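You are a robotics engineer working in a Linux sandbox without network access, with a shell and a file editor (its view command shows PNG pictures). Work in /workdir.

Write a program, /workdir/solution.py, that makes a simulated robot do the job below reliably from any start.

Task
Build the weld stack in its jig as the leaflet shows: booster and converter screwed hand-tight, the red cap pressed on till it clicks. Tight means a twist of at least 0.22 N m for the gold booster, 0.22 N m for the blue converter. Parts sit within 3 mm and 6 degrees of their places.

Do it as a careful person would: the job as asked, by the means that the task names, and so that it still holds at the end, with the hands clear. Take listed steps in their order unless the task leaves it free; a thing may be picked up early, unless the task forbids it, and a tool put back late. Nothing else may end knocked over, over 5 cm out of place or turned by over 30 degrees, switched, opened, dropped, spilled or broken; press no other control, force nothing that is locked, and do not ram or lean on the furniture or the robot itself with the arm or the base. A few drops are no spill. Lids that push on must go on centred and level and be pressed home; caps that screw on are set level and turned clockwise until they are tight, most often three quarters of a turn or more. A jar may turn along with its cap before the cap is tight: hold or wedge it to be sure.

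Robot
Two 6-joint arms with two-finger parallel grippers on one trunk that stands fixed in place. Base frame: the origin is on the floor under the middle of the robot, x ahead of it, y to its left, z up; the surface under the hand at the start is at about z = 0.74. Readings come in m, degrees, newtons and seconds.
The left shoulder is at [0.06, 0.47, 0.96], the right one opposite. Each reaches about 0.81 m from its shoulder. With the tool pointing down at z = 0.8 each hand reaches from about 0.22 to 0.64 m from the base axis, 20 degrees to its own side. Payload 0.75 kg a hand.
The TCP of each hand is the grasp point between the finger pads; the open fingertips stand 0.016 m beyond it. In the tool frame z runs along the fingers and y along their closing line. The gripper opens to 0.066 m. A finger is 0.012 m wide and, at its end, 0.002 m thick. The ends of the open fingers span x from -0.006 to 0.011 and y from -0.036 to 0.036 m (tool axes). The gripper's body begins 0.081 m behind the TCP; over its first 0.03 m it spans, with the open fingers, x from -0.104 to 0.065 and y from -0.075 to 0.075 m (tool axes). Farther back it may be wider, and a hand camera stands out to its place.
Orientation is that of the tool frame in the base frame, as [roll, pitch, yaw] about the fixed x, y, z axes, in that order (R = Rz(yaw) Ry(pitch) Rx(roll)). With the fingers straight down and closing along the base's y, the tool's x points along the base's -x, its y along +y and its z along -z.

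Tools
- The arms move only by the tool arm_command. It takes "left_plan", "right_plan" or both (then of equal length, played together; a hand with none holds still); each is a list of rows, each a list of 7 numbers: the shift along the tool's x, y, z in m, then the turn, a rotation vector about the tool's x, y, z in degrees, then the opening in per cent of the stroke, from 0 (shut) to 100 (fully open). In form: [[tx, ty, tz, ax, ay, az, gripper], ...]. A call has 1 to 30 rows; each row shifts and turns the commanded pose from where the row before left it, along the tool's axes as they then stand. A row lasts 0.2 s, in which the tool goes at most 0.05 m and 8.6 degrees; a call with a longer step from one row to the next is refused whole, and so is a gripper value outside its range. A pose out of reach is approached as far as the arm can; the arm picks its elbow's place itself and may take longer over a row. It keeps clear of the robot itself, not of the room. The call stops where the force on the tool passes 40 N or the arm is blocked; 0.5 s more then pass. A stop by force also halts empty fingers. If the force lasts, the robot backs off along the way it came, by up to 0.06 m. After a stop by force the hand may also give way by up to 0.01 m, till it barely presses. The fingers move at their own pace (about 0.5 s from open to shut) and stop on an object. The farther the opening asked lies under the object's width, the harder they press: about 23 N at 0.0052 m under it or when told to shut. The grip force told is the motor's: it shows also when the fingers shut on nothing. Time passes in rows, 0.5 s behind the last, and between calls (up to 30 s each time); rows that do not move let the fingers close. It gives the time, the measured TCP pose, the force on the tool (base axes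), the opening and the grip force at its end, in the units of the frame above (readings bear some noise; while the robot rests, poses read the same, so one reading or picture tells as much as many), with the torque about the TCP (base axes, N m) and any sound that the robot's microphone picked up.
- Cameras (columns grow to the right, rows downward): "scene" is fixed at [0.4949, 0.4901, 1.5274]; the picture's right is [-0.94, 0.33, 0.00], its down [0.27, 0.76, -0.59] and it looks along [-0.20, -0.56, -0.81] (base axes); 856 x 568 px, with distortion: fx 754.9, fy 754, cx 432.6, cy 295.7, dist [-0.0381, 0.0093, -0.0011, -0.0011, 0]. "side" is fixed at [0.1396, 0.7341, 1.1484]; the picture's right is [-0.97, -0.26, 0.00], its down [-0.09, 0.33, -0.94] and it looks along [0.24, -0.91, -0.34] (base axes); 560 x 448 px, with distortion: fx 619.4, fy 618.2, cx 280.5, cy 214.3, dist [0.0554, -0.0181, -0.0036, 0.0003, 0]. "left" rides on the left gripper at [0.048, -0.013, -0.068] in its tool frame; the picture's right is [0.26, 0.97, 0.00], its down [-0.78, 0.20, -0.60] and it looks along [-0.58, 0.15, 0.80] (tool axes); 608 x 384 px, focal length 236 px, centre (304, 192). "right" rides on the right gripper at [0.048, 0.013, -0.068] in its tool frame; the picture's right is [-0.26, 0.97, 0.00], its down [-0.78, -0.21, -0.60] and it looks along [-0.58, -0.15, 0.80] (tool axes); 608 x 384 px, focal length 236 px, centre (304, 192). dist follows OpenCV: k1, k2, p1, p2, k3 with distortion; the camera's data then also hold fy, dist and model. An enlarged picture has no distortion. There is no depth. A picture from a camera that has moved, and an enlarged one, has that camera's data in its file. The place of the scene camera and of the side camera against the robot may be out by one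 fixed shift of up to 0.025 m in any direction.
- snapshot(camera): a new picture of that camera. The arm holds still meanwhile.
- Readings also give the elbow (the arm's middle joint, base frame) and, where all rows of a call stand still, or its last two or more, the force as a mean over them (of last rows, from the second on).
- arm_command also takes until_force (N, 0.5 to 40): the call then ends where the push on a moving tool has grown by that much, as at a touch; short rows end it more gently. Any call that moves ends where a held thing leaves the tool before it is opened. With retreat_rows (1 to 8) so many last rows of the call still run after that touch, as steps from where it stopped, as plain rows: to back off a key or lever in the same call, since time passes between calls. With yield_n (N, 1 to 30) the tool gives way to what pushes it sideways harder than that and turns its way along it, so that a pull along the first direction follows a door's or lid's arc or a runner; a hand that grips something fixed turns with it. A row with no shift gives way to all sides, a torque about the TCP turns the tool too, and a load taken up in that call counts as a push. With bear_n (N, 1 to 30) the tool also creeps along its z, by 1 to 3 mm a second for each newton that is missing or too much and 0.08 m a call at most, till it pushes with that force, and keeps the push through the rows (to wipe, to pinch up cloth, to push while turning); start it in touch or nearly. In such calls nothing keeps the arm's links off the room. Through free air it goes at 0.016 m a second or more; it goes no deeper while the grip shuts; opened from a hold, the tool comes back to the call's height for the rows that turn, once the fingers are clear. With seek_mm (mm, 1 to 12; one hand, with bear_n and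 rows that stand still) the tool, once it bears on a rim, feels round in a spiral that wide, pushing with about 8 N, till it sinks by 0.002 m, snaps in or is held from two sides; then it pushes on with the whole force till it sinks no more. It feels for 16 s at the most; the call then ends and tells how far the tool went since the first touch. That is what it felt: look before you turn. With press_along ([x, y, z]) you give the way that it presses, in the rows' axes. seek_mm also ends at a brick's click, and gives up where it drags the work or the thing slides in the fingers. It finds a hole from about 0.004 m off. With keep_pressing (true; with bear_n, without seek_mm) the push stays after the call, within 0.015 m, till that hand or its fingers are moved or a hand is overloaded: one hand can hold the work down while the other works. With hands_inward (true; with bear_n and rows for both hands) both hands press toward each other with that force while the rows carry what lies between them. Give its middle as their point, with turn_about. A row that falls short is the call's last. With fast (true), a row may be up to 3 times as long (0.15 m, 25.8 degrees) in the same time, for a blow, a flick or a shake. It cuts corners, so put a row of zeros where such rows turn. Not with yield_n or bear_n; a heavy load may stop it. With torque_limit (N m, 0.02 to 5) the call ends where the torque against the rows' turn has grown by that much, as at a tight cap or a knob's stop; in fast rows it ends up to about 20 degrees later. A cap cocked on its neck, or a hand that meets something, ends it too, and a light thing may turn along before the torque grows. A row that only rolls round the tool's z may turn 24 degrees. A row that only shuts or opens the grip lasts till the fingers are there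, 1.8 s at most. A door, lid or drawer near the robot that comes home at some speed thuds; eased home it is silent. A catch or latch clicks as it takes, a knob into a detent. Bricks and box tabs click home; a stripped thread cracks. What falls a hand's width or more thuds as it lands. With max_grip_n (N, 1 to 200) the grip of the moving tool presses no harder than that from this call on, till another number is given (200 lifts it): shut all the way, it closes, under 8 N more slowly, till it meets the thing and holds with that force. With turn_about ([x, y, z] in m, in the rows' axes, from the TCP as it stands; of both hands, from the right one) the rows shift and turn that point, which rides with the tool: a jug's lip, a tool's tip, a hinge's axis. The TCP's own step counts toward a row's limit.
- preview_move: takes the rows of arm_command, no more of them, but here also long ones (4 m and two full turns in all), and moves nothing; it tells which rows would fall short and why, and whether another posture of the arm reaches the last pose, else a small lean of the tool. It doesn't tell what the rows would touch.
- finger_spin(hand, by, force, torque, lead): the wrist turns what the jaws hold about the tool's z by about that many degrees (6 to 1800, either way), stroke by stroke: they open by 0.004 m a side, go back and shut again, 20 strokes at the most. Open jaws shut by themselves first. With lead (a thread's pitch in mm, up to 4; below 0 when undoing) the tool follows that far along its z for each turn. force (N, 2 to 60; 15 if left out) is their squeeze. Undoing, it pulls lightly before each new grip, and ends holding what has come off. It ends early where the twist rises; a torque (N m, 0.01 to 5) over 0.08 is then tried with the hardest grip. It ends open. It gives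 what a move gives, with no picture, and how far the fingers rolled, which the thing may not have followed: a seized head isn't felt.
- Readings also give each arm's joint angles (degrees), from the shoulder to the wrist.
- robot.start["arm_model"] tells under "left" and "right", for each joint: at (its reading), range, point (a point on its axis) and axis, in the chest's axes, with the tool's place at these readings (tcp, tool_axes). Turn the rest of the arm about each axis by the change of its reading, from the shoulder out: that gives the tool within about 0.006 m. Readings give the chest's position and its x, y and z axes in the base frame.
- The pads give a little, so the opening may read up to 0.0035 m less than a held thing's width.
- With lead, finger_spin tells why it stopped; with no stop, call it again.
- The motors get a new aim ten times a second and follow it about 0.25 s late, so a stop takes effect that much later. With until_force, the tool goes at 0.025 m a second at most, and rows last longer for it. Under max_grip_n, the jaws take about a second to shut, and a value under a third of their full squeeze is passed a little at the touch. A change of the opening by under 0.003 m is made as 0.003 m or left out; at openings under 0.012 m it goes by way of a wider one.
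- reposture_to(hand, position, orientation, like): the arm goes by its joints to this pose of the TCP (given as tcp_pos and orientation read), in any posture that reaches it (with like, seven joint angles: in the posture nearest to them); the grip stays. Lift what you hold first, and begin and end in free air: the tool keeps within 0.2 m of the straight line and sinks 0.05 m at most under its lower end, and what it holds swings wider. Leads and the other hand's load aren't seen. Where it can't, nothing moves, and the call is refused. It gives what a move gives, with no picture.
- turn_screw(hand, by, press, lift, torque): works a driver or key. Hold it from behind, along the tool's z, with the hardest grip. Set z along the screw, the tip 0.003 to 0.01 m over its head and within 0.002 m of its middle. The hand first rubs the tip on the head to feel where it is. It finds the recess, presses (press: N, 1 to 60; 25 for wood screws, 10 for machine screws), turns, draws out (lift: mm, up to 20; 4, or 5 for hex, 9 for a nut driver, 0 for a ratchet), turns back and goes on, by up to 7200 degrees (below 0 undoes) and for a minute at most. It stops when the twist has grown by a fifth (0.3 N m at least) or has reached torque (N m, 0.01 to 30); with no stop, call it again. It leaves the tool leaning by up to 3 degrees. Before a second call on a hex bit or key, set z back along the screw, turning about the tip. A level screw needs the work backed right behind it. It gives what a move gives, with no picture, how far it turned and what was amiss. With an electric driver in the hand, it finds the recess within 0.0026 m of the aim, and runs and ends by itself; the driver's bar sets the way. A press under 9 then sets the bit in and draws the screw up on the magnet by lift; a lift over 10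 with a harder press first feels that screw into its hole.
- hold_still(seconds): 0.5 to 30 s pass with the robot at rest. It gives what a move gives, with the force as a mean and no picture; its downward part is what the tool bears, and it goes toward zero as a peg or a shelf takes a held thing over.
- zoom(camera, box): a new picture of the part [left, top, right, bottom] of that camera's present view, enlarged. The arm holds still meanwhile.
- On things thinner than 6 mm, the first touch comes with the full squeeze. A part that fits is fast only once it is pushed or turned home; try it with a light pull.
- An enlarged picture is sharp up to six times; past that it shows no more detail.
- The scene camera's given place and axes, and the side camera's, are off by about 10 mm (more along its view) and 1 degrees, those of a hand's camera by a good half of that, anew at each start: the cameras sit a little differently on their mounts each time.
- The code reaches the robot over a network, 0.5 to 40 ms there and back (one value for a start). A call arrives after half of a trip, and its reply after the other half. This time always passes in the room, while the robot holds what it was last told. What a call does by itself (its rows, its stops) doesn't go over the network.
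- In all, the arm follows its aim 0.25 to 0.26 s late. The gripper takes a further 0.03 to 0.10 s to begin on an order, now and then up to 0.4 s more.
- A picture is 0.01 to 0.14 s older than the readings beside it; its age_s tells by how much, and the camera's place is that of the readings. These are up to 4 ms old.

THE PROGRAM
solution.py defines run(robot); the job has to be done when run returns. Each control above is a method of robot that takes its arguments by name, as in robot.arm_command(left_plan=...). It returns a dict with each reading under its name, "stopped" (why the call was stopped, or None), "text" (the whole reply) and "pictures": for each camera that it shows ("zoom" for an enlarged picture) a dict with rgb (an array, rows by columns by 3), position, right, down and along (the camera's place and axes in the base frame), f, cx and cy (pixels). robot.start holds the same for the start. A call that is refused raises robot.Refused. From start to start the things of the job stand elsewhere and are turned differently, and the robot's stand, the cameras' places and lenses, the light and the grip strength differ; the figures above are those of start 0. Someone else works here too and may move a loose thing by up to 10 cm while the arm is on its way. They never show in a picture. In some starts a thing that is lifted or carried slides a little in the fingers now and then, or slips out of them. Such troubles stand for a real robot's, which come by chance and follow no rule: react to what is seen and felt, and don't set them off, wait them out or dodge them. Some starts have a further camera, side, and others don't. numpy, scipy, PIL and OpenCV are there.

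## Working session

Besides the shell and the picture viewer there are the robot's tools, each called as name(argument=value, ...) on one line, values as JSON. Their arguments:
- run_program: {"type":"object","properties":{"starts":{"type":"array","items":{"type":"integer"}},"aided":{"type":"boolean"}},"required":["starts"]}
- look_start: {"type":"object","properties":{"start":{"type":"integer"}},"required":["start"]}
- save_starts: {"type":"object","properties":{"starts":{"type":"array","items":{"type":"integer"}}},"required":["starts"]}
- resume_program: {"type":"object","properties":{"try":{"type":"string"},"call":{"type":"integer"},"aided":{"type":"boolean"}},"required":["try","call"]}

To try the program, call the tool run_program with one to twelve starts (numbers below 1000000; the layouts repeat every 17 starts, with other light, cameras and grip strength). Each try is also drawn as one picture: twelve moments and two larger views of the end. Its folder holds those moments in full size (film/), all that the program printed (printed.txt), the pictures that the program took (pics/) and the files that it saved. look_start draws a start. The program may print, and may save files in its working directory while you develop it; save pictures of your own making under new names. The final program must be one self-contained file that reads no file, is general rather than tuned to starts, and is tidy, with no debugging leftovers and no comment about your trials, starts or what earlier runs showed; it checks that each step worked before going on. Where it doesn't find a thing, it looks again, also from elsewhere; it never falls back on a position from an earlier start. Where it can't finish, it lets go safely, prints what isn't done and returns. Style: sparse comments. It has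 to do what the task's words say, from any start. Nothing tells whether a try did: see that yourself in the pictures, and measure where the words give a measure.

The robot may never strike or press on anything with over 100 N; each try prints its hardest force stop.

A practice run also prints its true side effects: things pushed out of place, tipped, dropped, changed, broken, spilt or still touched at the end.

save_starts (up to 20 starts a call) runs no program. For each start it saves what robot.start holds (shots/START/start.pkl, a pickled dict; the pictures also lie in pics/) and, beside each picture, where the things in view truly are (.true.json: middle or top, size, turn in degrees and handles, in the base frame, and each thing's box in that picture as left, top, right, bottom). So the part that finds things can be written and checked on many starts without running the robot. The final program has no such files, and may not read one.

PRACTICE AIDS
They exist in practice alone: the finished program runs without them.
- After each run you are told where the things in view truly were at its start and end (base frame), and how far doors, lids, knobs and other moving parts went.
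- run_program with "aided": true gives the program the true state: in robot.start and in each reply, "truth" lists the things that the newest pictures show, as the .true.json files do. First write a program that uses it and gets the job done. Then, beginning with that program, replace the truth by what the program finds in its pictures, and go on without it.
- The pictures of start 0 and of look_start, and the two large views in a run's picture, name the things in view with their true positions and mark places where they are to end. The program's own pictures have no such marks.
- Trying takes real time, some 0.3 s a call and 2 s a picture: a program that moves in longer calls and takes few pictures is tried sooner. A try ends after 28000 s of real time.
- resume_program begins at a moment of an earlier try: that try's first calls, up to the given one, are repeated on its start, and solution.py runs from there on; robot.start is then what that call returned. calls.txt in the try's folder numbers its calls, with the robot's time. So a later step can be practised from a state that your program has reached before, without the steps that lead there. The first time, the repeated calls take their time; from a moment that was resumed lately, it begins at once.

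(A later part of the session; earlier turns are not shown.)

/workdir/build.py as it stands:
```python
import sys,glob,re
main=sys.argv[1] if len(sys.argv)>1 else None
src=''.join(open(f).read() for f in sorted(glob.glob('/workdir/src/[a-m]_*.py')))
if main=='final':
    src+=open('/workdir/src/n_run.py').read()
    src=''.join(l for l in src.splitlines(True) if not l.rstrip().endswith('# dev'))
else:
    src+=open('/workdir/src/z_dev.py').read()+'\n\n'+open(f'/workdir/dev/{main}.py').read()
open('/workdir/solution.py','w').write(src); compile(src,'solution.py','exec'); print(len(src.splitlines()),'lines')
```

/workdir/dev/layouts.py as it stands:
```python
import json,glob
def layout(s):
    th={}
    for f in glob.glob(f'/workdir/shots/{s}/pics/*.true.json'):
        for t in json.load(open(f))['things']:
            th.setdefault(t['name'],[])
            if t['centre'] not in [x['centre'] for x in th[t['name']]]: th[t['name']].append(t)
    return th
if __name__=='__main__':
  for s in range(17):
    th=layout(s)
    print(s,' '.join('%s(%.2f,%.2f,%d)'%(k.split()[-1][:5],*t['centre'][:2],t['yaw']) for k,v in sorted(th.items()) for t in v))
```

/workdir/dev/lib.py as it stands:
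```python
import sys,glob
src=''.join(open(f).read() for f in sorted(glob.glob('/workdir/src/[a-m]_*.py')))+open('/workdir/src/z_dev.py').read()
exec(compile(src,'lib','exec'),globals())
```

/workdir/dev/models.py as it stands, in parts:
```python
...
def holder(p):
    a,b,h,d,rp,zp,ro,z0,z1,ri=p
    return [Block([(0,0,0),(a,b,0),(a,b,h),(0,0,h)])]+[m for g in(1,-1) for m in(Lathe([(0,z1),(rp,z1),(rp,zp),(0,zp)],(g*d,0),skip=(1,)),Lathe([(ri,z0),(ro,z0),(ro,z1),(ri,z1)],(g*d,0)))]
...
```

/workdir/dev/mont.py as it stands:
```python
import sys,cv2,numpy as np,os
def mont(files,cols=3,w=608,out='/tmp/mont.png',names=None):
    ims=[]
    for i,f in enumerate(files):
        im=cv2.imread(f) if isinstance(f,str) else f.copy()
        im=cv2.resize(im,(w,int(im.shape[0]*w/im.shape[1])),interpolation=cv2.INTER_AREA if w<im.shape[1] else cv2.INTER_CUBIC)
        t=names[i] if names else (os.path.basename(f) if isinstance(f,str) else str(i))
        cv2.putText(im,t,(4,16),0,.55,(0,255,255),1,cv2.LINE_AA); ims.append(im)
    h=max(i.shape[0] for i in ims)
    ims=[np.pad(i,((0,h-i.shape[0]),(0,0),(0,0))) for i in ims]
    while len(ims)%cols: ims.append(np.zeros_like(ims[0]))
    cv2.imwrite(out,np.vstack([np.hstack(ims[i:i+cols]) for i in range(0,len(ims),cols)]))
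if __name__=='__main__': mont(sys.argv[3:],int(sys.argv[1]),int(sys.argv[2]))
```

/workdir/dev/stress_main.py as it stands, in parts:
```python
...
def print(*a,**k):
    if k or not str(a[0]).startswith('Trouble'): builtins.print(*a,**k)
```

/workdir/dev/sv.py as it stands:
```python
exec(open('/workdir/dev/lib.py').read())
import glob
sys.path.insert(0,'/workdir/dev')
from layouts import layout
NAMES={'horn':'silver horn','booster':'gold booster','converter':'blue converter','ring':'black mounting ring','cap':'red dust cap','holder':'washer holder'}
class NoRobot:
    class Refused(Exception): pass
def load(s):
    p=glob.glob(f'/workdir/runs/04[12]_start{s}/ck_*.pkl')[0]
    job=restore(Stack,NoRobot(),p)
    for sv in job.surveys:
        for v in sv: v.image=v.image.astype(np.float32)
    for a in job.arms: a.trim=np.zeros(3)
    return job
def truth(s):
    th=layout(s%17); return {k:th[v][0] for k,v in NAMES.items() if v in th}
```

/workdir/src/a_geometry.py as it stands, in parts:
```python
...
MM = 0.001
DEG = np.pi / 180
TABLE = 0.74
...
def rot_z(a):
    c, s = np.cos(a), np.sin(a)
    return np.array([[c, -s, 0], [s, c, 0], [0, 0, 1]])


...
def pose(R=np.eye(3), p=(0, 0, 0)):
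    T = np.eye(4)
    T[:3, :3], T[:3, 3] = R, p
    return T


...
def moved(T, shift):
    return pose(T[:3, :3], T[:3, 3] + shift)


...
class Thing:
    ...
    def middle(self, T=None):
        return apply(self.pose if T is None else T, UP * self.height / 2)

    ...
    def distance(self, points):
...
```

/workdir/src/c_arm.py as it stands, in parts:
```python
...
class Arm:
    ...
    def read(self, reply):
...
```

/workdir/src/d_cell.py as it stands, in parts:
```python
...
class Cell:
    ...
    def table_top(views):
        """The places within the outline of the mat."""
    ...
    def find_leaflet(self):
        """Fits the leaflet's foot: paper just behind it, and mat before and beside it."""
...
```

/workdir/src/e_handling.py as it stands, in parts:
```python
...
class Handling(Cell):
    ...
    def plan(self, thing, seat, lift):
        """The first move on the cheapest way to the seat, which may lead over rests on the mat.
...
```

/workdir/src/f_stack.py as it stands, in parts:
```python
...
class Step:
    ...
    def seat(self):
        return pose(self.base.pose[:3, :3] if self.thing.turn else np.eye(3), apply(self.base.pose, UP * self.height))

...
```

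```bash
cd /workdir && cat src/f_*.py src/n_*.py; cat dev/full.py dev/inject.py dev/stress_main.py; head -5 dev/stress.py
```

```text
# ---------------------------------------------------------------- the stack

THREAD_PITCH = 1.25 * MM
TIGHT = 0.22


class Step:
    """A thing, what it goes on, and heights in mm: of its seat, and over that, where it enters and comes to rest."""

    def __init__(self, thing, base, height, gate, loose=0):
        self.thing, self.base = thing, base
        self.height, self.gate, self.loose = height * MM, gate * MM, loose * MM
        self.tried = False

    def seat(self):
        return pose(self.base.pose[:3, :3] if self.thing.turn else np.eye(3), apply(self.base.pose, UP * self.height))

    def rise(self):
        return (self.thing.pose - self.seat())[2, 3]

    def sits(self, highest):
        aside = norm((self.thing.pose - self.seat())[:2, 3])
        return self.rise() < highest and aside < 2.5 * MM and angle(UP, self.thing.pose[:3, 2]) < 5 * DEG

    def settle(self):
        """Takes the thing to be just level and at its height, and centred if it is fastened."""
        aside = (self.thing.pose - self.seat())[:3, 3] * (1, 1, 0) * (not self.loose)
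        self.thing.pose = pose(rot_z(heading(self.thing.pose[:3, 0])), self.seat()[:3, 3] + aside)


class Stack(Handling):

    def steps(self):
        return [Step(self.horn, self.jig, 9.7, 20), Step(self.washers[0], self.horn, 64, 12.8),
                Step(self.booster, self.horn, 65.9, 10.9, 5.5), Step(self.ring, self.booster, 32.7, 31.2),
                Step(self.washers[1], self.booster, 63.9, 12.9), Step(self.converter, self.booster, 65.2, 11.6, 5.5),
                Step(self.cap, self.converter, 64.6, 9.6, 2)]

    def measure(self, step):
        """Looks from two sides whether the thing is on its base, and notes its pose or that it is lost."""
        thing, seat = step.thing, step.seat()
        target = thing.middle(seat)
        arm = min(self.arms, key=lambda arm: norm(arm.tool()[:3, 3] - target) + 2 * norm(arm.shoulder - target))
        self.park(self.other(arm))
        arm.trim = np.zeros(3)
        views = [self.look(arm, target - UP * 0.01, thing.size + 0.035, 0.17, swing, 42) for swing in (-35, 35)]
        guesses = [(thing.at(moved(seat, UP * rise)), spread((1, 1, 2), 1.5))
                   for rise in np.arange(0, step.gate, 3 * MM)]
        fit = locate(views[0], guesses, 2 * MM * views[0].scale(target), self.known(thing), tries=4)
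        thing.pose = fit.pose(fit.things[0])
        if not self.gauge(arm, thing, views):
            thing.pose = None
        else:  # dev
            note("measured", ((thing.pose - step.seat())[:3, 3] / MM).round(2), "lean %.1f" % (angle(UP, thing.pose[:3, 2]) / DEG))  # dev
        return thing.pose is not None

    def hemmed_in(self, steps):
        """The things that the growing stack would make much harder to take."""
        def cost(thing):
            return min(cost for cost, _ in self.takings(thing).values())

        found, things, stack = [], self.things, {self.jig: self.jig}
        for step in steps:
            thing = step.thing
            if thing not in self.built + self.washers and len(stack) > 1:
                now = cost(thing)
                self.things = [stack.get(other, other) for other in things]
                later = cost(thing)
                self.things = things
                note("  hemmed", thing.name, now, later)  # dev
                found += [thing] * bool(later > max(now + 1.5, 4))
            stack[thing] = thing.at(moved(stack[step.base].pose, UP * step.height))
        return found

    def make_room(self, steps):
        self.refresh()
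        for thing in self.hemmed_in(steps):
            if move := self.plan_aside(thing):
                self.shift(thing, *move)
                self.refresh()

    def next_move(self, step):
        """A move for the step's thing or, where there is none, for a neighbour that may be in the way."""
        thing = step.thing
        if move := self.plan(thing, step.seat(), step.gate + 0.041):
            return thing, move
        loose = self.known(thing, self.jig, self.holder, *self.washers, *self.built)
        gaps = {other: norm(other.middle() - thing.middle()) for other in loose}
        for other in sorted(gaps, key=gaps.get):
            if gaps[other] < 0.2 and (move := self.plan_aside(other)):
                return other, move
        raise Trouble(f"no hand can get the {thing.name} to the stack from where it lies")

    def place(self, step):
        """Takes the thing, standing it up first if need be, and sets it on its base."""
        on_stack = step.tried and self.measure(step)
        if on_stack and step.sits(step.loose + 1.5 * MM):
            return
        for again in range(6):
            if again or not on_stack:
                step.tried = False
                self.refresh()
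            thing, move = self.next_move(step)
            arm, grasp, start, goal, last = move
            if last:
                self.pick(arm, thing, grasp, start)
                step.tried = True
                self.insert(arm, thing, goal, step.gate)
                self.release(arm, thing, grasp.opening)
                break
            self.shift(thing, *move)
        if not (step.tried and self.measure(step) and step.sits(step.loose + 1.5 * MM)):
            raise Trouble(f"the {step.thing.name} doesn't sit on the {step.base.name}")

    def station(self, step):
        """The arm and grasp that work best on the thing in the stack, and the thing's pose for that grasp."""
        options = [(*self.access(arm, step.thing, step.seat(), grasp), arm, grasp)
                   for arm in self.arms for grasp in grasps(step.thing, WORKING_PITCHES)]
        cost, *choice = cheapest(options)
        if cost == np.inf:
            raise Trouble(f"no hand reaches the {step.thing.name} in the stack")
        self.park(self.other(choice[1]))
        return choice

    def sweep(self, arm, step, grasp):
        """The bearings, clockwise, over which the hand can swing round the stack."""
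        def fits(bearing):
            T = pose(rot_z(bearing), step.seat()[:3, 3]) @ grasp.tool
            return all(self.effort(arm, T @ pose(p=-UP * back), grasp.opening, self.built) < limit
                       for back in (0, 0.055))

        outwards = heading(step.seat()[:3, 3] - arm.shoulder)
        for limit in (1.5, 3, 6, np.inf):
            sides = [list(itertools.takewhile(fits, outwards + np.arange(0, 50, 5) * DEG * way)) for way in (1, -1)]
            if sum(map(len, sides)) > 11:
                return np.array(sides[0][::-1] + sides[1][1:])
        raise Trouble(f"there is no room to turn the {step.thing.name}")

    def twist(self, arm, step, start, angles, **options):
        """Swings the hand clockwise round the stack by these angles, down the thread. Returns the torque."""
        axis = pose(p=step.seat()[:3, 3])
        arm.follow([axis @ pose(rot_z(-a), -UP * THREAD_PITCH * a / (2 * np.pi)) @ inv(axis) @ start for a in angles],
                   **options)
        return arm.torque[2] + np.cross(arm.tool()[:3, 3] - axis[:3, 3], arm.force)[2]

    def tighten(self, arm, step, idle):
        """Turns on by degrees, till it is well over tight or the fingers have slid round. Returns the twist."""
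        start, twists = arm.tool(), []
        for degrees in range(1, 46):
            twists.append(self.twist(arm, step, start, [degrees * DEG]) - idle)
            if arm.aim is None or min(twists[-2:]) > 1.9 * TIGHT:
                break
        note("twists", np.round(twists, 2), "idle %.2f" % idle)  # dev
        return max(map(min, twists, twists[1:]), default=0)

    def screw(self, step):
        """Turns the thing down stroke by stroke till it is tight."""
        def around(bearing):
            return pose(rot_z(bearing), thing.pose[:3, 3]) @ grasp.tool

        thing = step.thing
        _, arm, grasp = self.station(step)
        bearings = self.sweep(arm, step, grasp)
        note("screw", arm.name, grasp.pitch, (bearings[[0, -1]] / DEG).round())  # dev
        thing.pose = pose(rot_z(bearings[0]), thing.pose[:3, 3])
        self.approach(arm, thing, grasp)
        idle, stopped = [], False
        for stroke in range(int(7 * 2 * np.pi / np.ptp(bearings))):
            if (stroke % 4 == 0 or stopped) and not self.gauge(arm, thing, [self.shoot(arm, step.seat()[:3, 3], 0.06)]):
                raise Trouble(f"the {thing.name} has left its place")
            note("  rise", ((thing.pose - step.seat())[:3, 3] / MM).round(1))  # dev
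            arm.reach(around(bearings[0]))
            arm.set_opening(0)
            self.check_hold(arm, thing, grasp.width)
            start = arm.tool()
            if stopped and step.rise() < step.loose / 2:
                stopped = self.tighten(arm, step, np.median(idle or [0.06])) > 1.35 * TIGHT
                if stopped:
                    self.release(arm, thing, grasp.opening)
                    break
            else:
                torque = self.twist(arm, step, start, bearings[0] - bearings[1:], torque_limit=0.2)
                stopped = arm.aim is None
                idle += [torque] * (not stopped)
            turned = angle(start[:2, 2] @ np.eye(2, 3), arm.tool()[:2, 2] @ np.eye(2, 3))
            thing.pose = moved(thing.pose, -UP * THREAD_PITCH * turned / (2 * np.pi))
            arm.relax()
            arm.set_opening(grasp.opening)
            back = np.linspace(bearings[0] - turned, bearings[0], 2 + int(turned / (6 * DEG)))
            arm.follow([around(bearing) for bearing in back[1:]])
        else:
            raise Trouble(f"the {thing.name} doesn't get tight")
        if not (self.measure(step) and step.sits(1.5 * MM)):
            raise Trouble(f"the {thing.name} isn't screwed home")

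    def press(self, step):
        """Pushes the cap home with the tips of the shut fingers."""
        T, arm, grasp = self.station(step)
        top, R = apply(step.thing.pose, UP * step.thing.height), (T @ grasp.tool)[:3, :3]
        touch = pose(R, top - R @ TIP)
        self.travel(arm, arm.joints(moved(touch, UP * 0.04)))
        arm.set_opening(0)
        way = arm.easy_way()
        arm.reach(moved(touch, -way * 0.025))
        arm.glide(top + UP * 1.5 * MM, TIP, way, 0.8 * MM)
        arm.sink(5 * MM, 3)
        snapped = arm.bear_down(36)
        note("snapped", snapped, arm.heard)  # dev
        arm.shift(UP * 0.04)
        arm.set_opening(STROKE)
        if not (self.measure(step) and step.sits((0.9 if snapped else 0.5) * MM)):
            raise Trouble("the cap hasn't clicked home")

    def persist(self, action, *arguments):
        for again in range(8):
            try:
                if again:
                    self.let_go()
                return action(*arguments)
            except (Trouble, self.robot.Refused, ValueError, cv2.error) as trouble:
                print(f"Trouble: {trouble}")
                note("TROUBLE", trouble)  # dev
        raise Trouble("too many tries")

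    def build(self, step):
        self.persist(self.place, step)
        self.built.append(step.thing)
        if step.loose:
            self.persist(self.press if step.thing is self.cap else self.screw, step)
        step.settle()

    def withdraw(self):
        self.let_go()
        for arm in self.arms:
            self.park(arm)


def run(robot):
    job = Stack(robot)
    steps = job.steps()
    try:
        job.persist(job.calibrate)
        job.persist(job.make_room, steps)
        while steps:
            job.build(steps[0])
            steps.pop(0)
        print("The stack is built.")
    except Trouble:
        print("Not done:", ", ".join(step.thing.name for step in steps))
    try:
        job.persist(job.withdraw)
    except Trouble:
        print("Not done: parking the arms")
RESUME=None
def run(robot):
    t0=time.process_time(); w0=time.time()
    if RESUME:
        job=restore(Stack,Counting(robot),RESUME)
    else:
        job=Stack(Counting(robot))
        job.persist(job.calibrate)
        for arm in job.arms: note(arm.name,(arm.calibration[:6]/DEG).round(2),(arm.calibration[6:9]/MM).round(1),(arm.calibration[9:12]/DEG).round(2),(arm.calibration[12:]/MM).round(1))
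        note('chi',[round(float(norm(w@logm(inv(seen)@(arm.seat() if q is None else inv(job.jig.pose)@arm.camera(q))))),1) for arm,q,seen,w in job.sightings])
        job.done=0; checkpoint(job,'calibrated')
    try:
        if job.done==0: job.persist(job.make_room,job.steps())
        for k,step in enumerate(job.steps()):
            if job.done<=2*k:
                job.persist(job.place,step); job.built.append(step.thing); step.loose or step.settle(); job.done=2*k+1; checkpoint(job,step.thing.name+' placed')
            if step.loose and job.done<=2*k+1:
                job.persist(job.press if step.thing is job.cap else job.screw, step); step.settle(); job.done=2*k+2; checkpoint(job,step.thing.name+' fast')
        print('RESULT built')
    except Trouble as e:
        print('RESULT failed',e)
    job.let_go()
    for arm in job.arms: job.park(arm)
    print('cpu %.0f wall %.0f'%(time.process_time()-t0,time.time()-w0))
DROPS={}
def inject(job,seed):
    rng=np.random.default_rng(seed); jump=Arm.jump; state={'left':None}
    def dropping(arm,q):
        held=job.held(arm)
        if held and DROPS.get(held[0].name,0)>0:
            if state['left'] is None: state['left']=rng.integers(0,SPAN)
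            state['left']-=1
            if state['left']<0:
                state['left']=None; DROPS[held[0].name]-=1
                way=(arm.tool(q)-arm.tool())[:3,3]*rng.uniform(0,1)
                arm.grip=100; arm.nudge(way/3,3); arm.set_opening(0)
                raise Trouble(f'INJECTED drop of {held[0].name}')
        jump(arm,q)
    Arm.jump=dropping
def seed_of(robot): return int(abs(robot.start['pictures']['scene']['position'][0])*1e6)
def run(robot):
    t0=time.process_time(); KEEP[0]=False
    job=Stack(Counting(robot)); inject(job,seed_of(robot))
    job.persist(job.calibrate); job.done=0; checkpoint(job,'calibrated')
    DROPS.update(PLAN)
    try:
        job.persist(job.make_room,job.steps())
        for k,step in enumerate(job.steps()):
            job.build(step); job.done=2*k+2; checkpoint(job,step.thing.name+' fast')
        print('RESULT built')
    except Trouble as e:
        print('RESULT failed',step.thing.name)
    job.persist(job.withdraw)
import builtins
def print(*a,**k):
    if k or not str(a[0]).startswith('Trouble'): builtins.print(*a,**k)
SPAN=7; PLAN={'first washer':1,'ring':1,'cap':3}
DROPS={}
def inject(job,seed):
    rng=np.random.default_rng(seed); jump=Arm.jump; state={'left':None}
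    def dropping(arm,q):
```

```bash
cd /workdir && cp -r src src_bak_051 && python3 build.py final && awk 'length>120{print FILENAME":"FNR": "length}' solution.py; grep -n "note(\|show(\|keep(\|# dev" solution.py; python3 -m pyflakes solution.py 2>&1 | head; ls runs | tail -5; ls runs/051* | head -30
```

```text
1800 lines
solution.py:492: 121
solution.py:1138: 122
solution.py:1172: 134
python3.13: No module named pyflakes
051_start28
051_start29
051_start30
051_start31
051_start32
runs/051_start25:
calls.txt
ck_1049.pkl
ck_1156.pkl
ck_1444.pkl
ck_1785.pkl
ck_229.pkl
ck_422.pkl
ck_71.pkl
ck_884.pkl
dbg
detail.txt
film
film.png
log.txt
pics
printed.txt
solution.py
truth.txt

runs/051_start26:
calls.txt
ck_314.pkl
ck_485.pkl
ck_71.pkl
dbg
detail.txt
film
film.png
log.txt
```

```bash
cd /workdir && cat dev/trb.py; cat dev/edit.py; cat src/z_dev.py; python3 dev/trb.py 051 29 | head -60
```

```text
import sys,re
run,s=sys.argv[1:3]; which=[int(x) for x in sys.argv[3:]]
d=f'/workdir/runs/{run}_start{s}'
L=open(d+'/detail.txt').read().splitlines(); T=open(d+'/truth.txt').read().splitlines()
c=lambda l:int(re.match(r'\[(\d+)',l)[1]) if re.match(r'\[(\d+)',l) else -1
n=0
for i,l in enumerate(L):
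    if 'TROUBLE' in l:
        n+=1
        if which and n not in which: continue
        j=max([k for k in range(i) if re.search(r'\] +(plan|aside|screw)',L[k])],default=0)
        print('---',s,n)
        name=re.search(r'(horn|washer|booster|ring|converter|cap)',L[j]); name=name[1] if name else 'booster'
        for x in L[j:i+1][:1]+[x for x in L[j+1:i+1] if not re.search('glide|sink|unmoved',x)][-7:]: print(x[:150])
        tt=[t for t in T if name in t and 'holder' not in t]
        print('   ',' '.join(re.sub(r'[a-z ,]+',' ',t) for t in [t for t in tt if c(t)<=c(l)][-4:]+[t for t in tt if c(l)<c(t)<c(l)+14][-2:]))
def sub(path, old, new, count=1):
    path='/workdir/src/'+path if '/' not in path else path
    s=open(path).read()
    assert old in s, (path, old)
    open(path,'w').write(s.replace(old,new,count))
def between(path, start, end, new):
    path='/workdir/src/'+path if '/' not in path else path
    s=open(path).read(); a=s.index(start); b=s.index(end,a) if end else len(s)
    open(path,'w').write(s[:a]+new+s[b:])


# ---------------------------------------------------------------- development only
import os, pickle, time, sys
np.set_printoptions(precision=4, suppress=True, linewidth=200)
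CALLS = [0]
CLOCK = [0.0]
TRUTH = [None]
VERBOSE = [False]


def note(*words):
    line = " ".join([f"[{CALLS[0]} {CLOCK[0]:.0f}s]", *map(str, words)])
    if VERBOSE[0]:
        print(line)
    if VERBOSE[0] is None or os.getcwd() == "/workdir":
        return
    print(line, file=open("detail.txt", "a"))
    if not str(words[0]).startswith("  "):
        print(line, file=open("log.txt", "a"))


def show(label, fit):
    os.makedirs("dbg", exist_ok=True)
    for n, view in enumerate(fit.views):
        im = np.ascontiguousarray(view.rgb[:, :, ::-1])
        for (v, thing), trace in fit.traces.items():
            if v is view:
                uv = view.pixel(apply(fit.seen(view, thing), trace.points))
                for p, w in zip(uv, fit.found[v, thing]):
                    cv2.circle(im, tuple(np.round(p * 8).astype(int).tolist()), 7, (255, 0, 255) if w < .5 else (0, 255, 0), -1, cv2.LINE_AA, 3)
        text = " ".join(f"{t.name[:6]} {fit.quality(t, view):.2f}" for t in fit.things)
        cv2.putText(im, label + " | " + text, (4, im.shape[0] - 8), 0, .5, (0, 255, 255), 1, cv2.LINE_AA)
        cv2.imwrite(f"dbg/{CALLS[0]:04d}_{n}_{label.split()[0]}.png", im)
    note(label, "|", " ; ".join(" ".join(f"{t.name} {fit.quality(t, view):.2f}" for t in fit.things) for view in fit.views))


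LAST = {}


def log_truth(reply):
    if reply.get("heard"):
        note("HEARD", reply["heard"])
    truth = reply.get("truth") or []
    if isinstance(truth, dict):
        truth = truth.get("things", [])
    for t in truth:
        key = (t["name"], tuple(t["centre"]), t.get("yaw"), t.get("tilt"))
        if key not in LAST:
            LAST[key] = 1
            print(f"[{CALLS[0]}]", *key, file=open("truth.txt", "a"))


class Counting:
    def __init__(self, robot):
        self.inner, self.start, self.Refused = robot, robot.start, robot.Refused
        TRUTH[0] = robot.start.get("truth")

    def __getattr__(self, name):
        def call(**options):
            try:
                reply = getattr(self.inner, name)(**options)
            except self.Refused as e:
                note("  refused", name, e)
                raise
            CALLS[0] += 1
            CLOCK[0] = reply.get("time", CLOCK[0])
            TRUTH[0] = reply.get("truth", TRUTH[0])
            log_truth(reply)
            return reply
        return call


def checkpoint(job, label):
    robot = job.robot
    views = job.overview
    for item in [job, *job.arms]:
        item.robot = None
    state = dict(job.__dict__)
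    sys.modules["weld"] = type(sys)("weld")
    for cls in (Arm, Thing, Lathe, Block, Wire, Hull, View):
        cls.__module__ = "weld"
        setattr(sys.modules["weld"], cls.__name__, cls)
    pickle.dump(state, open(f"ck_{CALLS[0]}.pkl", "wb"))
    for item in [job, *job.arms]:
        item.robot = robot
    note("CHECKPOINT", label, CALLS[0])


def restore(cls, robot, path):
    sys.modules["weld"] = type(sys)("weld")
    for c in (Arm, Thing, Lathe, Block, Wire, Hull, View):
        setattr(sys.modules["weld"], c.__name__, c)
    job = cls.__new__(cls)
    job.__dict__.update(pickle.load(open(path, "rb")))
    for item in [job, *job.arms]:
        item.robot = robot
    fresh = make_things()
    for new in [*fresh[:6], *fresh[6], *fresh[7:]]:
        for old in [*job.things, job.leaflet]:
            if old.name == new.name:
                new.__dict__.update({k: v for k, v in old.__dict__.items() if k in ("pose", "hand", "taken_at", "pegged")})
                old.__dict__.update(new.__dict__)
    CALLS[0] = int(path.split("_")[-1][:-4])
    return job


KEEP = [False]


def keep(job, thing, point, views):
    if KEEP[0]:
        sys.modules["weld"] = type(sys)("weld")
        for cls in (Arm, Thing, Lathe, Block, Wire, Hull, View):
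            cls.__module__ = "weld"
            setattr(sys.modules["weld"], cls.__name__, cls)
        slim = [copy.copy(v) for v in views]
        for v in slim:
            v.image = v.masks = v.grain = None
        pickle.dump((thing.name, point, slim, {t.name: t.pose for t in job.known(thing)}, TRUTH[0]), open(f"insp_{CALLS[0]}.pkl", "wb"))
--- 29 1
[231 265s] plan first washer cost 1.2 take 0.6 left 25 0 True [ 0.4625 -0.0156  0.8137] [0. 0. 1.]
[235 270s] before first washer | first washer 0.70
[235 270s]   moved by [-0.3021 -0.8702  0.6673] colour 0.96
[252 291s] short 0.3 miss [ 0.8  0.3 -0.3  0.2 -0.2  0.2]
[255 295s]   opening 28.1 for 30.0
[256 298s]   opening 28.1 for 30.0
[258 300s] TROUBLE INJECTED drop of first washer
    [254] (0.549 0.133 0.756) -87.0 0 [256] (0.548 0.133 0.792) -87.0 0 [256] (0.551 0.075 0.756) -86.0 0 [257] (0.545 0.132 0.758) -88.0 22
--- 29 2
[292 338s] plan first washer cost 4.1 take 1.9 left 25 0 True [ 0.4625 -0.0156  0.8137] [0. 0. 1.]
[296 344s] before first washer | first washer 0.76
[296 344s]   moved by [-0.3206 -0.0321  0.322 ] colour 0.0
[296 344s] TROUBLE the first washer isn't where it was
    [254] (0.549 0.133 0.756) -87.0 0 [256] (0.548 0.133 0.792) -87.0 0 [256] (0.551 0.075 0.756) -86.0 0 [257] (0.545 0.132 0.758) -88.0 22
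--- 29 3
[321 371s] plan first washer cost 4.0 take 1.8 left 25 0 True [ 0.4625 -0.0156  0.8137] [0. 0. 1.]
[325 377s] before first washer | first washer 0.76
[325 377s]   moved by [-0.0549  0.2515  0.3721] colour 0.0
[325 377s] TROUBLE the first washer isn't where it was
    [254] (0.549 0.133 0.756) -87.0 0 [256] (0.548 0.133 0.792) -87.0 0 [256] (0.551 0.075 0.756) -86.0 0 [257] (0.545 0.132 0.758) -88.0 22
--- 29 4
[350 404s] plan first washer cost 4.0 take 1.8 left 25 0 True [ 0.4625 -0.0156  0.8137] [0. 0. 1.]
[354 410s] before first washer | first washer 0.77
[354 410s]   moved by [-0.4915  0.4073  0.1969] colour 0.16
[354 410s] TROUBLE the first washer isn't where it was
    [254] (0.549 0.133 0.756) -87.0 0 [256] (0.548 0.133 0.792) -87.0 0 [256] (0.551 0.075 0.756) -86.0 0 [257] (0.545 0.132 0.758) -88.0 22
--- 29 5
[380 438s] plan first washer cost 4.0 take 1.8 left 25 0 True [ 0.4625 -0.0156  0.8137] [0. 0. 1.]
[384 444s] before first washer | first washer 0.77
[384 444s]   moved by [-0.2929  0.1474 -0.0157] colour 0.0
[384 444s] TROUBLE the first washer isn't where it was
    [254] (0.549 0.133 0.756) -87.0 0 [256] (0.548 0.133 0.792) -87.0 0 [256] (0.551 0.075 0.756) -86.0 0 [257] (0.545 0.132 0.758) -88.0 22
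--- 29 6
[409 471s] plan first washer cost 4.1 take 1.9 left 25 0 True [ 0.4625 -0.0156  0.8137] [0. 0. 1.]
[413 477s] before first washer | first washer 0.76
[413 477s]   moved by [-0.1376  0.3514  0.2188] colour 0.0
[413 477s] TROUBLE the first washer isn't where it was
    [254] (0.549 0.133 0.756) -87.0 0 [256] (0.548 0.133 0.792) -87.0 0 [256] (0.551 0.075 0.756) -86.0 0 [257] (0.545 0.132 0.758) -88.0 22
--- 29 7
[432 498s] plan first washer cost 1.2 take 0.6 left 25 0 True [ 0.4625 -0.0156  0.8137] [0. 0. 1.]
[436 502s] before first washer | first washer 0.44
[436 502s]   moved by [-1.1712 -0.6071  1.2068] colour 0.96
[436 502s] TROUBLE the first washer isn't where it was
    [254] (0.549 0.133 0.756) -87.0 0 [256] (0.548 0.133 0.792) -87.0 0 [256] (0.551 0.075 0.756) -86.0 0 [257] (0.545 0.132 0.758) -88.0 22
--- 29 8
[455 522s] plan first washer cost 1.2 take 0.6 left 25 0 True [ 0.4625 -0.0156  0.8137] [0. 0. 1.]
[459 526s] before first washer | first washer 0.42
[459 526s]   moved by [-0.2172 -1.4298 -0.5537] colour 0.96
[459 526s] TROUBLE the first washer isn't where it was
    [254] (0.549 0.133 0.756) -87.0 0 [256] (0.548 0.133 0.792) -87.0 0 [256] (0.551 0.075 0.756) -86.0 0 [257] (0.545 0.132 0.758) -88.0 22
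```

```bash
cd /workdir && ls runs/051_start29/dbg | tail -30; cat runs/051_start29/truth.txt | tail -15
```

```text
0341_0_inspect.png
0341_1_inspect.png
0344_0_peg.png
0350_0_inspect.png
0350_1_inspect.png
0354_0_before.png
0364_0_scene.png
0370_0_inspect.png
0370_1_inspect.png
0373_0_peg.png
0380_0_inspect.png
0380_1_inspect.png
0384_0_before.png
0394_0_scene.png
0400_0_inspect.png
0400_1_inspect.png
0403_0_peg.png
0409_0_inspect.png
0409_1_inspect.png
0413_0_before.png
0423_0_scene.png
0429_0_inspect.png
0429_1_inspect.png
0432_0_peg.png
0436_0_before.png
0446_0_scene.png
0452_0_inspect.png
0452_1_inspect.png
0455_0_peg.png
0459_0_before.png
[200] silver horn (0.465, -0.01, 0.801) -90.0 1
[201] silver horn (0.465, -0.01, 0.801) -90.0 0
[202] silver horn (0.465, -0.011, 0.801) -90.0 0
[203] silver horn (0.465, -0.011, 0.8) -90.0 0
[204] silver horn (0.465, -0.011, 0.798) -90.0 0
[205] silver horn (0.465, -0.01, 0.796) -90.0 0
[207] silver horn (0.465, -0.01, 0.795) -90.0 0
[208] silver horn (0.465, -0.01, 0.793) -90.0 0
[209] silver horn (0.464, -0.01, 0.79) -90.0 0
[210] silver horn (0.465, -0.01, 0.789) -90.0 0
[254] copper washer (0.549, 0.133, 0.756) -87.0 0
[256] copper washer (0.548, 0.133, 0.792) -87.0 0
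[256] copper washer (0.551, 0.075, 0.756) -86.0 0
[256] washer holder (0.549, 0.104, 0.749) -86.0 0
[257] copper washer (0.545, 0.132, 0.758) -88.0 22
```

```bash
cd /workdir && d=runs/051_start29/dbg; python3 dev/mont.py 3 500 $d/0341_0_inspect.png $d/0344_0_peg.png $d/0354_0_before.png $d/0432_0_peg.png $d/0436_0_before.png $d/0459_0_before.png; sed -n '/^\[3[0-5][0-9] /p' runs/051_start29/log.txt | cut -c1-160
```

```text
[306 356s] scene | jig 0.77
[312 362s] inspect holder colour 0.60 at [0.549 0.098 0.751] tilt 0 | holder 0.78 ; holder 0.63
[315 365s] peg colour 0.16 | first washer 0.59
[315 365s] peg colour 0.96 | first washer 0.67
[321 371s] inspect first washer colour 0.96 at [0.544 0.127 0.758] tilt 23 | first washer 0.77 ; first washer 0.77
[321 371s] plan first washer cost 4.0 take 1.8 left 25 0 True [ 0.4625 -0.0156  0.8137] [0. 0. 1.]
[325 377s] before first washer | first washer 0.76
[325 377s] TROUBLE the first washer isn't where it was
[335 389s] scene | jig 0.76
[341 395s] inspect holder colour 0.58 at [0.549 0.098 0.751] tilt 0 | holder 0.77 ; holder 0.64
[344 398s] peg colour 0.28 | first washer 0.60
[344 398s] peg colour 0.96 | first washer 0.67
[350 404s] inspect first washer colour 0.96 at [0.545 0.127 0.758] tilt 23 | first washer 0.77 ; first washer 0.77
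[350 404s] plan first washer cost 4.0 take 1.8 left 25 0 True [ 0.4625 -0.0156  0.8137] [0. 0. 1.]
[354 410s] before first washer | first washer 0.77
[354 410s] TROUBLE the first washer isn't where it was
```

View /tmp/mont.png

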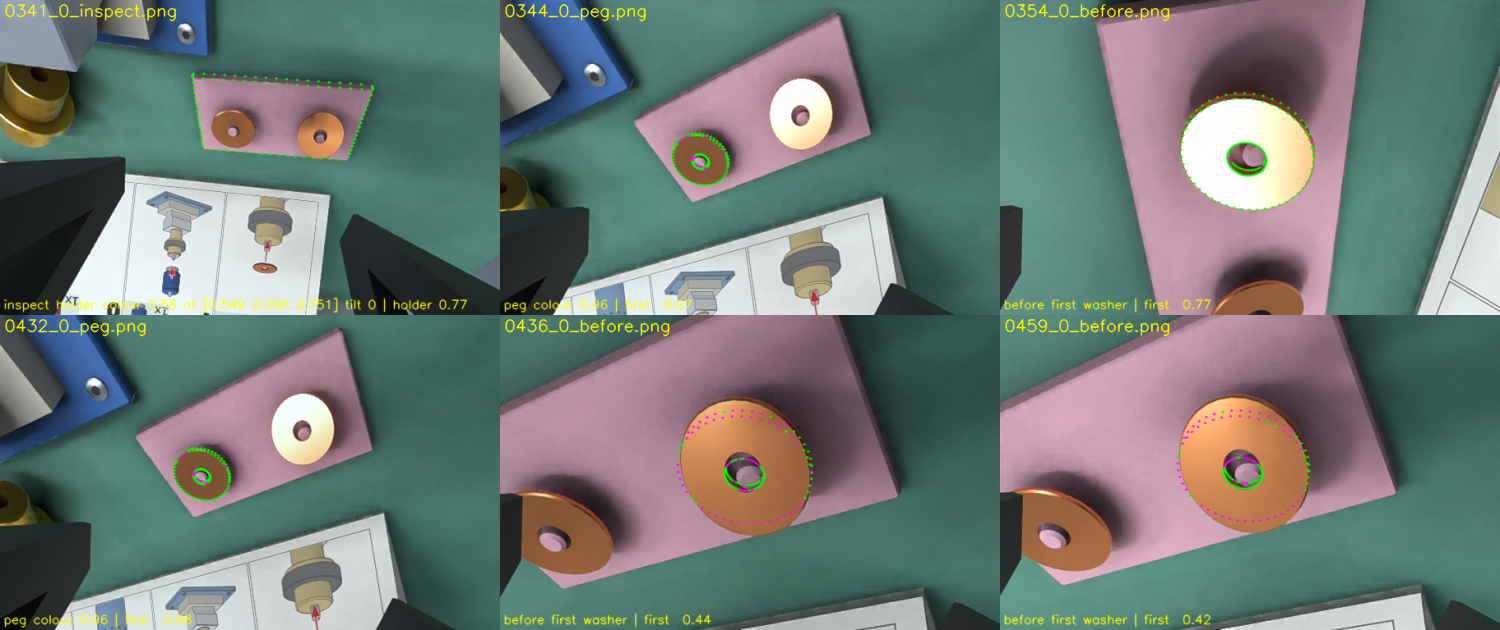

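```bash
cd /workdir && cat /tmp/capplan.py; for s in 28 30 31; do echo == $s; grep -n "cap" runs/051_start$s/log.txt | grep -v "held\|gauge\|before" | tail -12 | cut -c1-170; grep leaflet runs/051_start$s/log.txt; grep "red cap" runs/051_start$s/truth.txt | tail -1;  grep "jig" runs/051_start$s/truth.txt | tail -1; ls runs/051_start$s/*.pkl; done
```

```text
exec(open('/workdir/dev/sv.py').read())
rng=np.random.default_rng(1)
for s in (17,18,19,20,21,22,25):
    job=load(s); tr=truth(s); job.overview=job.surveys[0]; job.find_leaflet(); job.top=job.table_top(sum(job.surveys,[])); job.floor=TABLE
    job.holder.pose=pose(rot_z(tr['holder']['yaw']*DEG),(*tr['holder']['centre'][:2],TABLE))
    steps=job.steps()
    for st in steps[:-1]: st.thing.pose=st.seat(); job.built.append(st.thing)
    out=[]
    for rest in (1,1,1,2):
        T=pose(rot_z(rng.uniform(0,7)))@job.cap.rests[rest]; job.cap.pose=moved(T,(*(np.array(tr['cap']['centre'][:2])-job.cap.middle(T)[:2]),TABLE)); txt=''
        for k in range(5):
            m=job.plan(job.cap,steps[-1].seat(),steps[-1].gate+.041)
            if not m: txt+=' FAIL'; break
            txt+=f' {m[0].name[0]}{m[1].pitch}'; job.cap.pose=m[3]
            if m[4]: break
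        out.append(txt)
    print(s,'|'.join(out))
== 28
227:[1569 1924s] TROUBLE INJECTED drop of cap
232:[1606 1960s] inspect cap colour 0.96 at [ 0.572 -0.148  0.749] tilt 90 | cap 0.61 ; cap 0.61
233:[1606 1960s] TROUBLE no hand can get the cap to the stack from where it lies
235:[1623 1994s] inspect cap colour 0.96 at [ 0.572 -0.148  0.749] tilt 90 | cap 0.59 ; cap 0.60
236:[1623 1994s] TROUBLE no hand can get the cap to the stack from where it lies
238:[1633 2020s] TROUBLE no hand can get the cap to the stack from where it lies
242:[1660 2056s] inspect cap colour 0.96 at [ 0.573 -0.148  0.749] tilt 90 | cap 0.61 ; cap 0.61
243:[1660 2056s] TROUBLE no hand can get the cap to the stack from where it lies
245:[1671 2085s] TROUBLE no hand can get the cap to the stack from where it lies
247:[1680 2107s] TROUBLE no hand can get the cap to the stack from where it lies
251:[1707 2143s] inspect cap colour 0.96 at [ 0.572 -0.148  0.749] tilt 90 | cap 0.61 ; cap 0.61
252:[1707 2143s] TROUBLE no hand can get the cap to the stack from where it lies
[77 85s] leaflet [ 0.584  -0.116  -0.0367] 135.0
runs/051_start28/ck_1080.pkl
runs/051_start28/ck_1175.pkl
runs/051_start28/ck_1527.pkl
runs/051_start28/ck_269.pkl
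runs/051_start28/ck_442.pkl
runs/051_start28/ck_72.pkl
runs/051_start28/ck_901.pkl
== 30
31:[104 118s] inspect cap colour 0.96 at [ 0.554 -0.128  0.748] tilt 0 | cap 0.62 ; cap 0.64
217:[1534 1814s] plan cap cost 2.9 take 2.9 right 32 0 True [ 0.4638 -0.1108  0.9454] [0. 0. 1.]
221:[1566 1854s] TROUBLE INJECTED drop of cap
224:[1593 1886s] inspect cap colour 0.96 at [ 0.594 -0.111  0.749] tilt 90 | cap 0.68 ; cap 0.68
225:[1593 1886s] TROUBLE no hand can get the cap to the stack from where it lies
227:[1604 1914s] TROUBLE no hand can get the cap to the stack from where it lies
229:[1613 1935s] TROUBLE no hand can get the cap to the stack from where it lies
231:[1622 1956s] TROUBLE no hand can get the cap to the stack from where it lies
233:[1631 1977s] TROUBLE no hand can get the cap to the stack from where it lies
235:[1640 2000s] TROUBLE no hand can get the cap to the stack from where it lies
237:[1649 2022s] TROUBLE no hand can get the cap to the stack from where it lies
[77 83s] leaflet [ 0.629  -0.1132 -0.0133] 108.0
runs/051_start30/ck_1049.pkl
runs/051_start30/ck_1175.pkl
runs/051_start30/ck_1528.pkl
runs/051_start30/ck_365.pkl
runs/051_start30/ck_558.pkl
runs/051_start30/ck_72.pkl
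runs/051_start30/ck_929.pkl
== 31
31:[107 122s] inspect cap colour 0.96 at [0.56  0.1   0.748] tilt 0 | cap 0.63 ; cap 0.62
216:[1457 1756s] plan cap cost 2.3 take 2.0 left 25 0 True [ 0.4695 -0.0065  0.9454] [0. 0. 1.]
220:[1491 1798s] TROUBLE INJECTED drop of cap
223:[1517 1828s] inspect cap colour 0.96 at [0.574 0.061 0.749] tilt 90 | cap 0.63 ; cap 0.64
224:[1517 1828s] TROUBLE no hand can get the cap to the stack from where it lies
226:[1527 1854s] TROUBLE no hand can get the cap to the stack from where it lies
228:[1536 1875s] TROUBLE no hand can get the cap to the stack from where it lies
230:[1545 1896s] TROUBLE no hand can get the cap to the stack from where it lies
232:[1554 1917s] TROUBLE no hand can get the cap to the stack from where it lies
234:[1563 1938s] TROUBLE no hand can get the cap to the stack from where it lies
236:[1572 1959s] TROUBLE no hand can get the cap to the stack from where it lies
[80 86s] leaflet [ 0.6355 -0.0012  0.    ] 129.0
runs/051_start31/ck_1061.pkl
runs/051_start31/ck_1451.pkl
runs/051_start31/ck_263.pkl
runs/051_start31/ck_436.pkl
runs/051_start31/ck_75.pkl
runs/051_start31/ck_783.pkl
runs/051_start31/ck_955.pkl
```

```bash
cd /workdir && cat dev/sv.py && cat > dev/ev_cap.py <<'E'
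import sys
exec(open('/workdir/dev/sv.py').read())
from multiprocessing import Pool
def one(s):
    rng=np.random.default_rng(s)
    job=load(s); tr=truth(s); job.overview=job.surveys[0]; job.find_leaflet(); job.top=job.table_top(sum(job.surveys,[])); job.floor=TABLE
    job.holder.pose=pose(rot_z(tr['holder']['yaw']*DEG),(*tr['holder']['centre'][:2],TABLE))
    steps=job.steps()
    for st in steps[:-1]: st.thing.pose=st.seat(); job.built.append(st.thing)
    out=[]
    for n in range(4):
        while True:
            u=rng.uniform(); p=np.array(tr['cap']['centre'][:2])*u+job.jig.pose[:2,3]*(1-u)+rng.normal(0,.05,2)
            T=pose(rot_z(rng.uniform(0,7)))@job.cap.rests[1]; job.cap.pose=moved(T,(*(p-job.cap.middle(T)[:2]),TABLE))
            m=job.cap.middle()[None]
            if min(t.distance(m)[0] for t in (job.jig,job.holder,job.leaflet))>.01: break
        txt='(%.2f %.2f j%.0f l%.0f)'%(*p,job.jig.distance(m)[0]/MM,job.leaflet.distance(m)[0]/MM)
        for k in range(5):
            m=job.plan(job.cap,steps[-1].seat(),steps[-1].gate+.041)
            if not m: txt+=' FAIL'; break
            txt+=f' {m[0].name[0]}{m[1].pitch}'; job.cap.pose=m[3]
            if m[4]: break
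        out.append(txt)
    return f'{s} '+' | '.join(out)
with Pool(2) as P: R=P.map(one,range(17,29))
print('\n'.join(R)); print('fails',sum(r.count('FAIL') for r in R),'of',4*len(R))
E
time OMP_NUM_THREADS=1 python3 dev/ev_cap.py
```

```text
exec(open('/workdir/dev/lib.py').read())
import glob
sys.path.insert(0,'/workdir/dev')
from layouts import layout
NAMES={'horn':'silver horn','booster':'gold booster','converter':'blue converter','ring':'black mounting ring','cap':'red dust cap','holder':'washer holder'}
class NoRobot:
    class Refused(Exception): pass
def load(s):
    p=glob.glob(f'/workdir/runs/04[12]_start{s}/ck_*.pkl')[0]
    job=restore(Stack,NoRobot(),p)
    for sv in job.surveys:
        for v in sv: v.image=v.image.astype(np.float32)
    for a in job.arms: a.trim=np.zeros(3)
    return job
def truth(s):
    th=layout(s%17); return {k:th[v][0] for k,v in NAMES.items() if v in th}multiprocessing.pool.RemoteTraceback: 
"""
Traceback (most recent call last):
  File "/workdir/dev/ev_cap.py", line 7, in one
    job.holder.pose=pose(rot_z(tr['holder']['yaw']*DEG),(*tr['holder']['centre'][:2],TABLE))
                               ~~^^^^^^^^^^
KeyError: 'holder'
"""

The above exception was the direct cause of the following exception:

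Traceback (most recent call last):
  File "/workdir/dev/ev_cap.py", line 25, in <module>
    with Pool(2) as P: R=P.map(one,range(17,29))
                         ~~~~~^^^^^^^^^^^^^^^^^^
KeyError: 'holder'

real	2m19.875s
user	4m35.054s
sys	0m0.564s
```

```bash
cd /workdir && python3 - <<'E'
exec(open('/workdir/dev/sv.py').read())
print([s for s in range(17,34) if 'holder' in truth(s) and 'cap' in truth(s)])
E
sed -i "s/range(17,29))/[s for s in range(17,34) if 'holder' in truth(s) and 'cap' in truth(s)][:12])/" dev/ev_cap.py; time OMP_NUM_THREADS=1 python3 dev/ev_cap.py
```

```text
[17, 18, 19, 20, 21, 22, 23, 24, 25, 26, 27, 29, 30, 31, 32, 33]
17 (0.39 -0.10 j37 l223) r68 | (0.46 -0.12 j47 l156) r92 r58 | (0.40 -0.02 j19 l209) r116 r58 | (0.47 -0.09 j13 l146) FAIL
18 (0.43 -0.02 j33 l210) r-116 r58 | (0.50 -0.12 j40 l130) r68 | (0.63 -0.10 j75 l12) FAIL | (0.45 -0.04 j18 l193) r-116 r58
19 (0.52 -0.16 j14 l102) FAIL | (0.40 -0.13 j21 l228) r68 | (0.49 -0.20 j21 l129) r-104 r68 | (0.53 -0.12 j17 l102) FAIL
20 (0.38 -0.15 j84 l251) r68 | (0.40 -0.17 j93 l227) r68 | (0.36 -0.14 j84 l263) r68 | (0.33 -0.22 j163 l291) r68
21 (0.48 -0.15 j121 l160) r92 r58 | (0.39 -0.08 j93 l254) r92 r58 | (0.43 -0.05 j45 l214) r58 | (0.30 -0.01 j163 l337) r68
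22 (0.39 -0.11 j33 l184) r68 | (0.51 0.02 j44 l67) FAIL | (0.37 -0.11 j31 l205) r68 | (0.50 -0.14 j69 l78) r68
23 (0.53 -0.22 j141 l91) r92 r58 | (0.41 -0.16 j83 l209) r68 | (0.56 -0.21 j136 l59) r68 | (0.55 -0.06 j35 l62) FAIL
24 (0.38 -0.18 j97 l175) r68 | (0.31 -0.17 j101 l237) r68 | (0.23 -0.29 j250 l356) r58 | (0.38 0.06 j10 l178) FAIL
25 (0.54 -0.18 j33 l88) FAIL | (0.40 -0.18 j25 l235) r68 | (0.34 -0.23 j78 l287) r92 r68 | (0.41 -0.21 j12 l222) FAIL
26 (0.28 -0.25 j141 l355) r58 | (0.38 -0.40 j169 l249) r68 | (0.47 -0.32 j86 l165) r68 | (0.41 -0.49 j258 l242) r68
27 (0.36 -0.18 j61 l273) r68 | (0.37 -0.15 j50 l260) r92 r68 | (0.37 -0.14 j53 l263) r68 | (0.40 -0.15 j22 l232) r68
29 (0.35 -0.28 j208 l269) r58 | (0.44 -0.22 j141 l185) r68 | (0.51 -0.12 j41 l105) r-92 r58 | (0.36 -0.31 j233 l270) r68
fails 9 of 48
real	2m47.332s
user	5m13.617s
sys	0m0.487s
```

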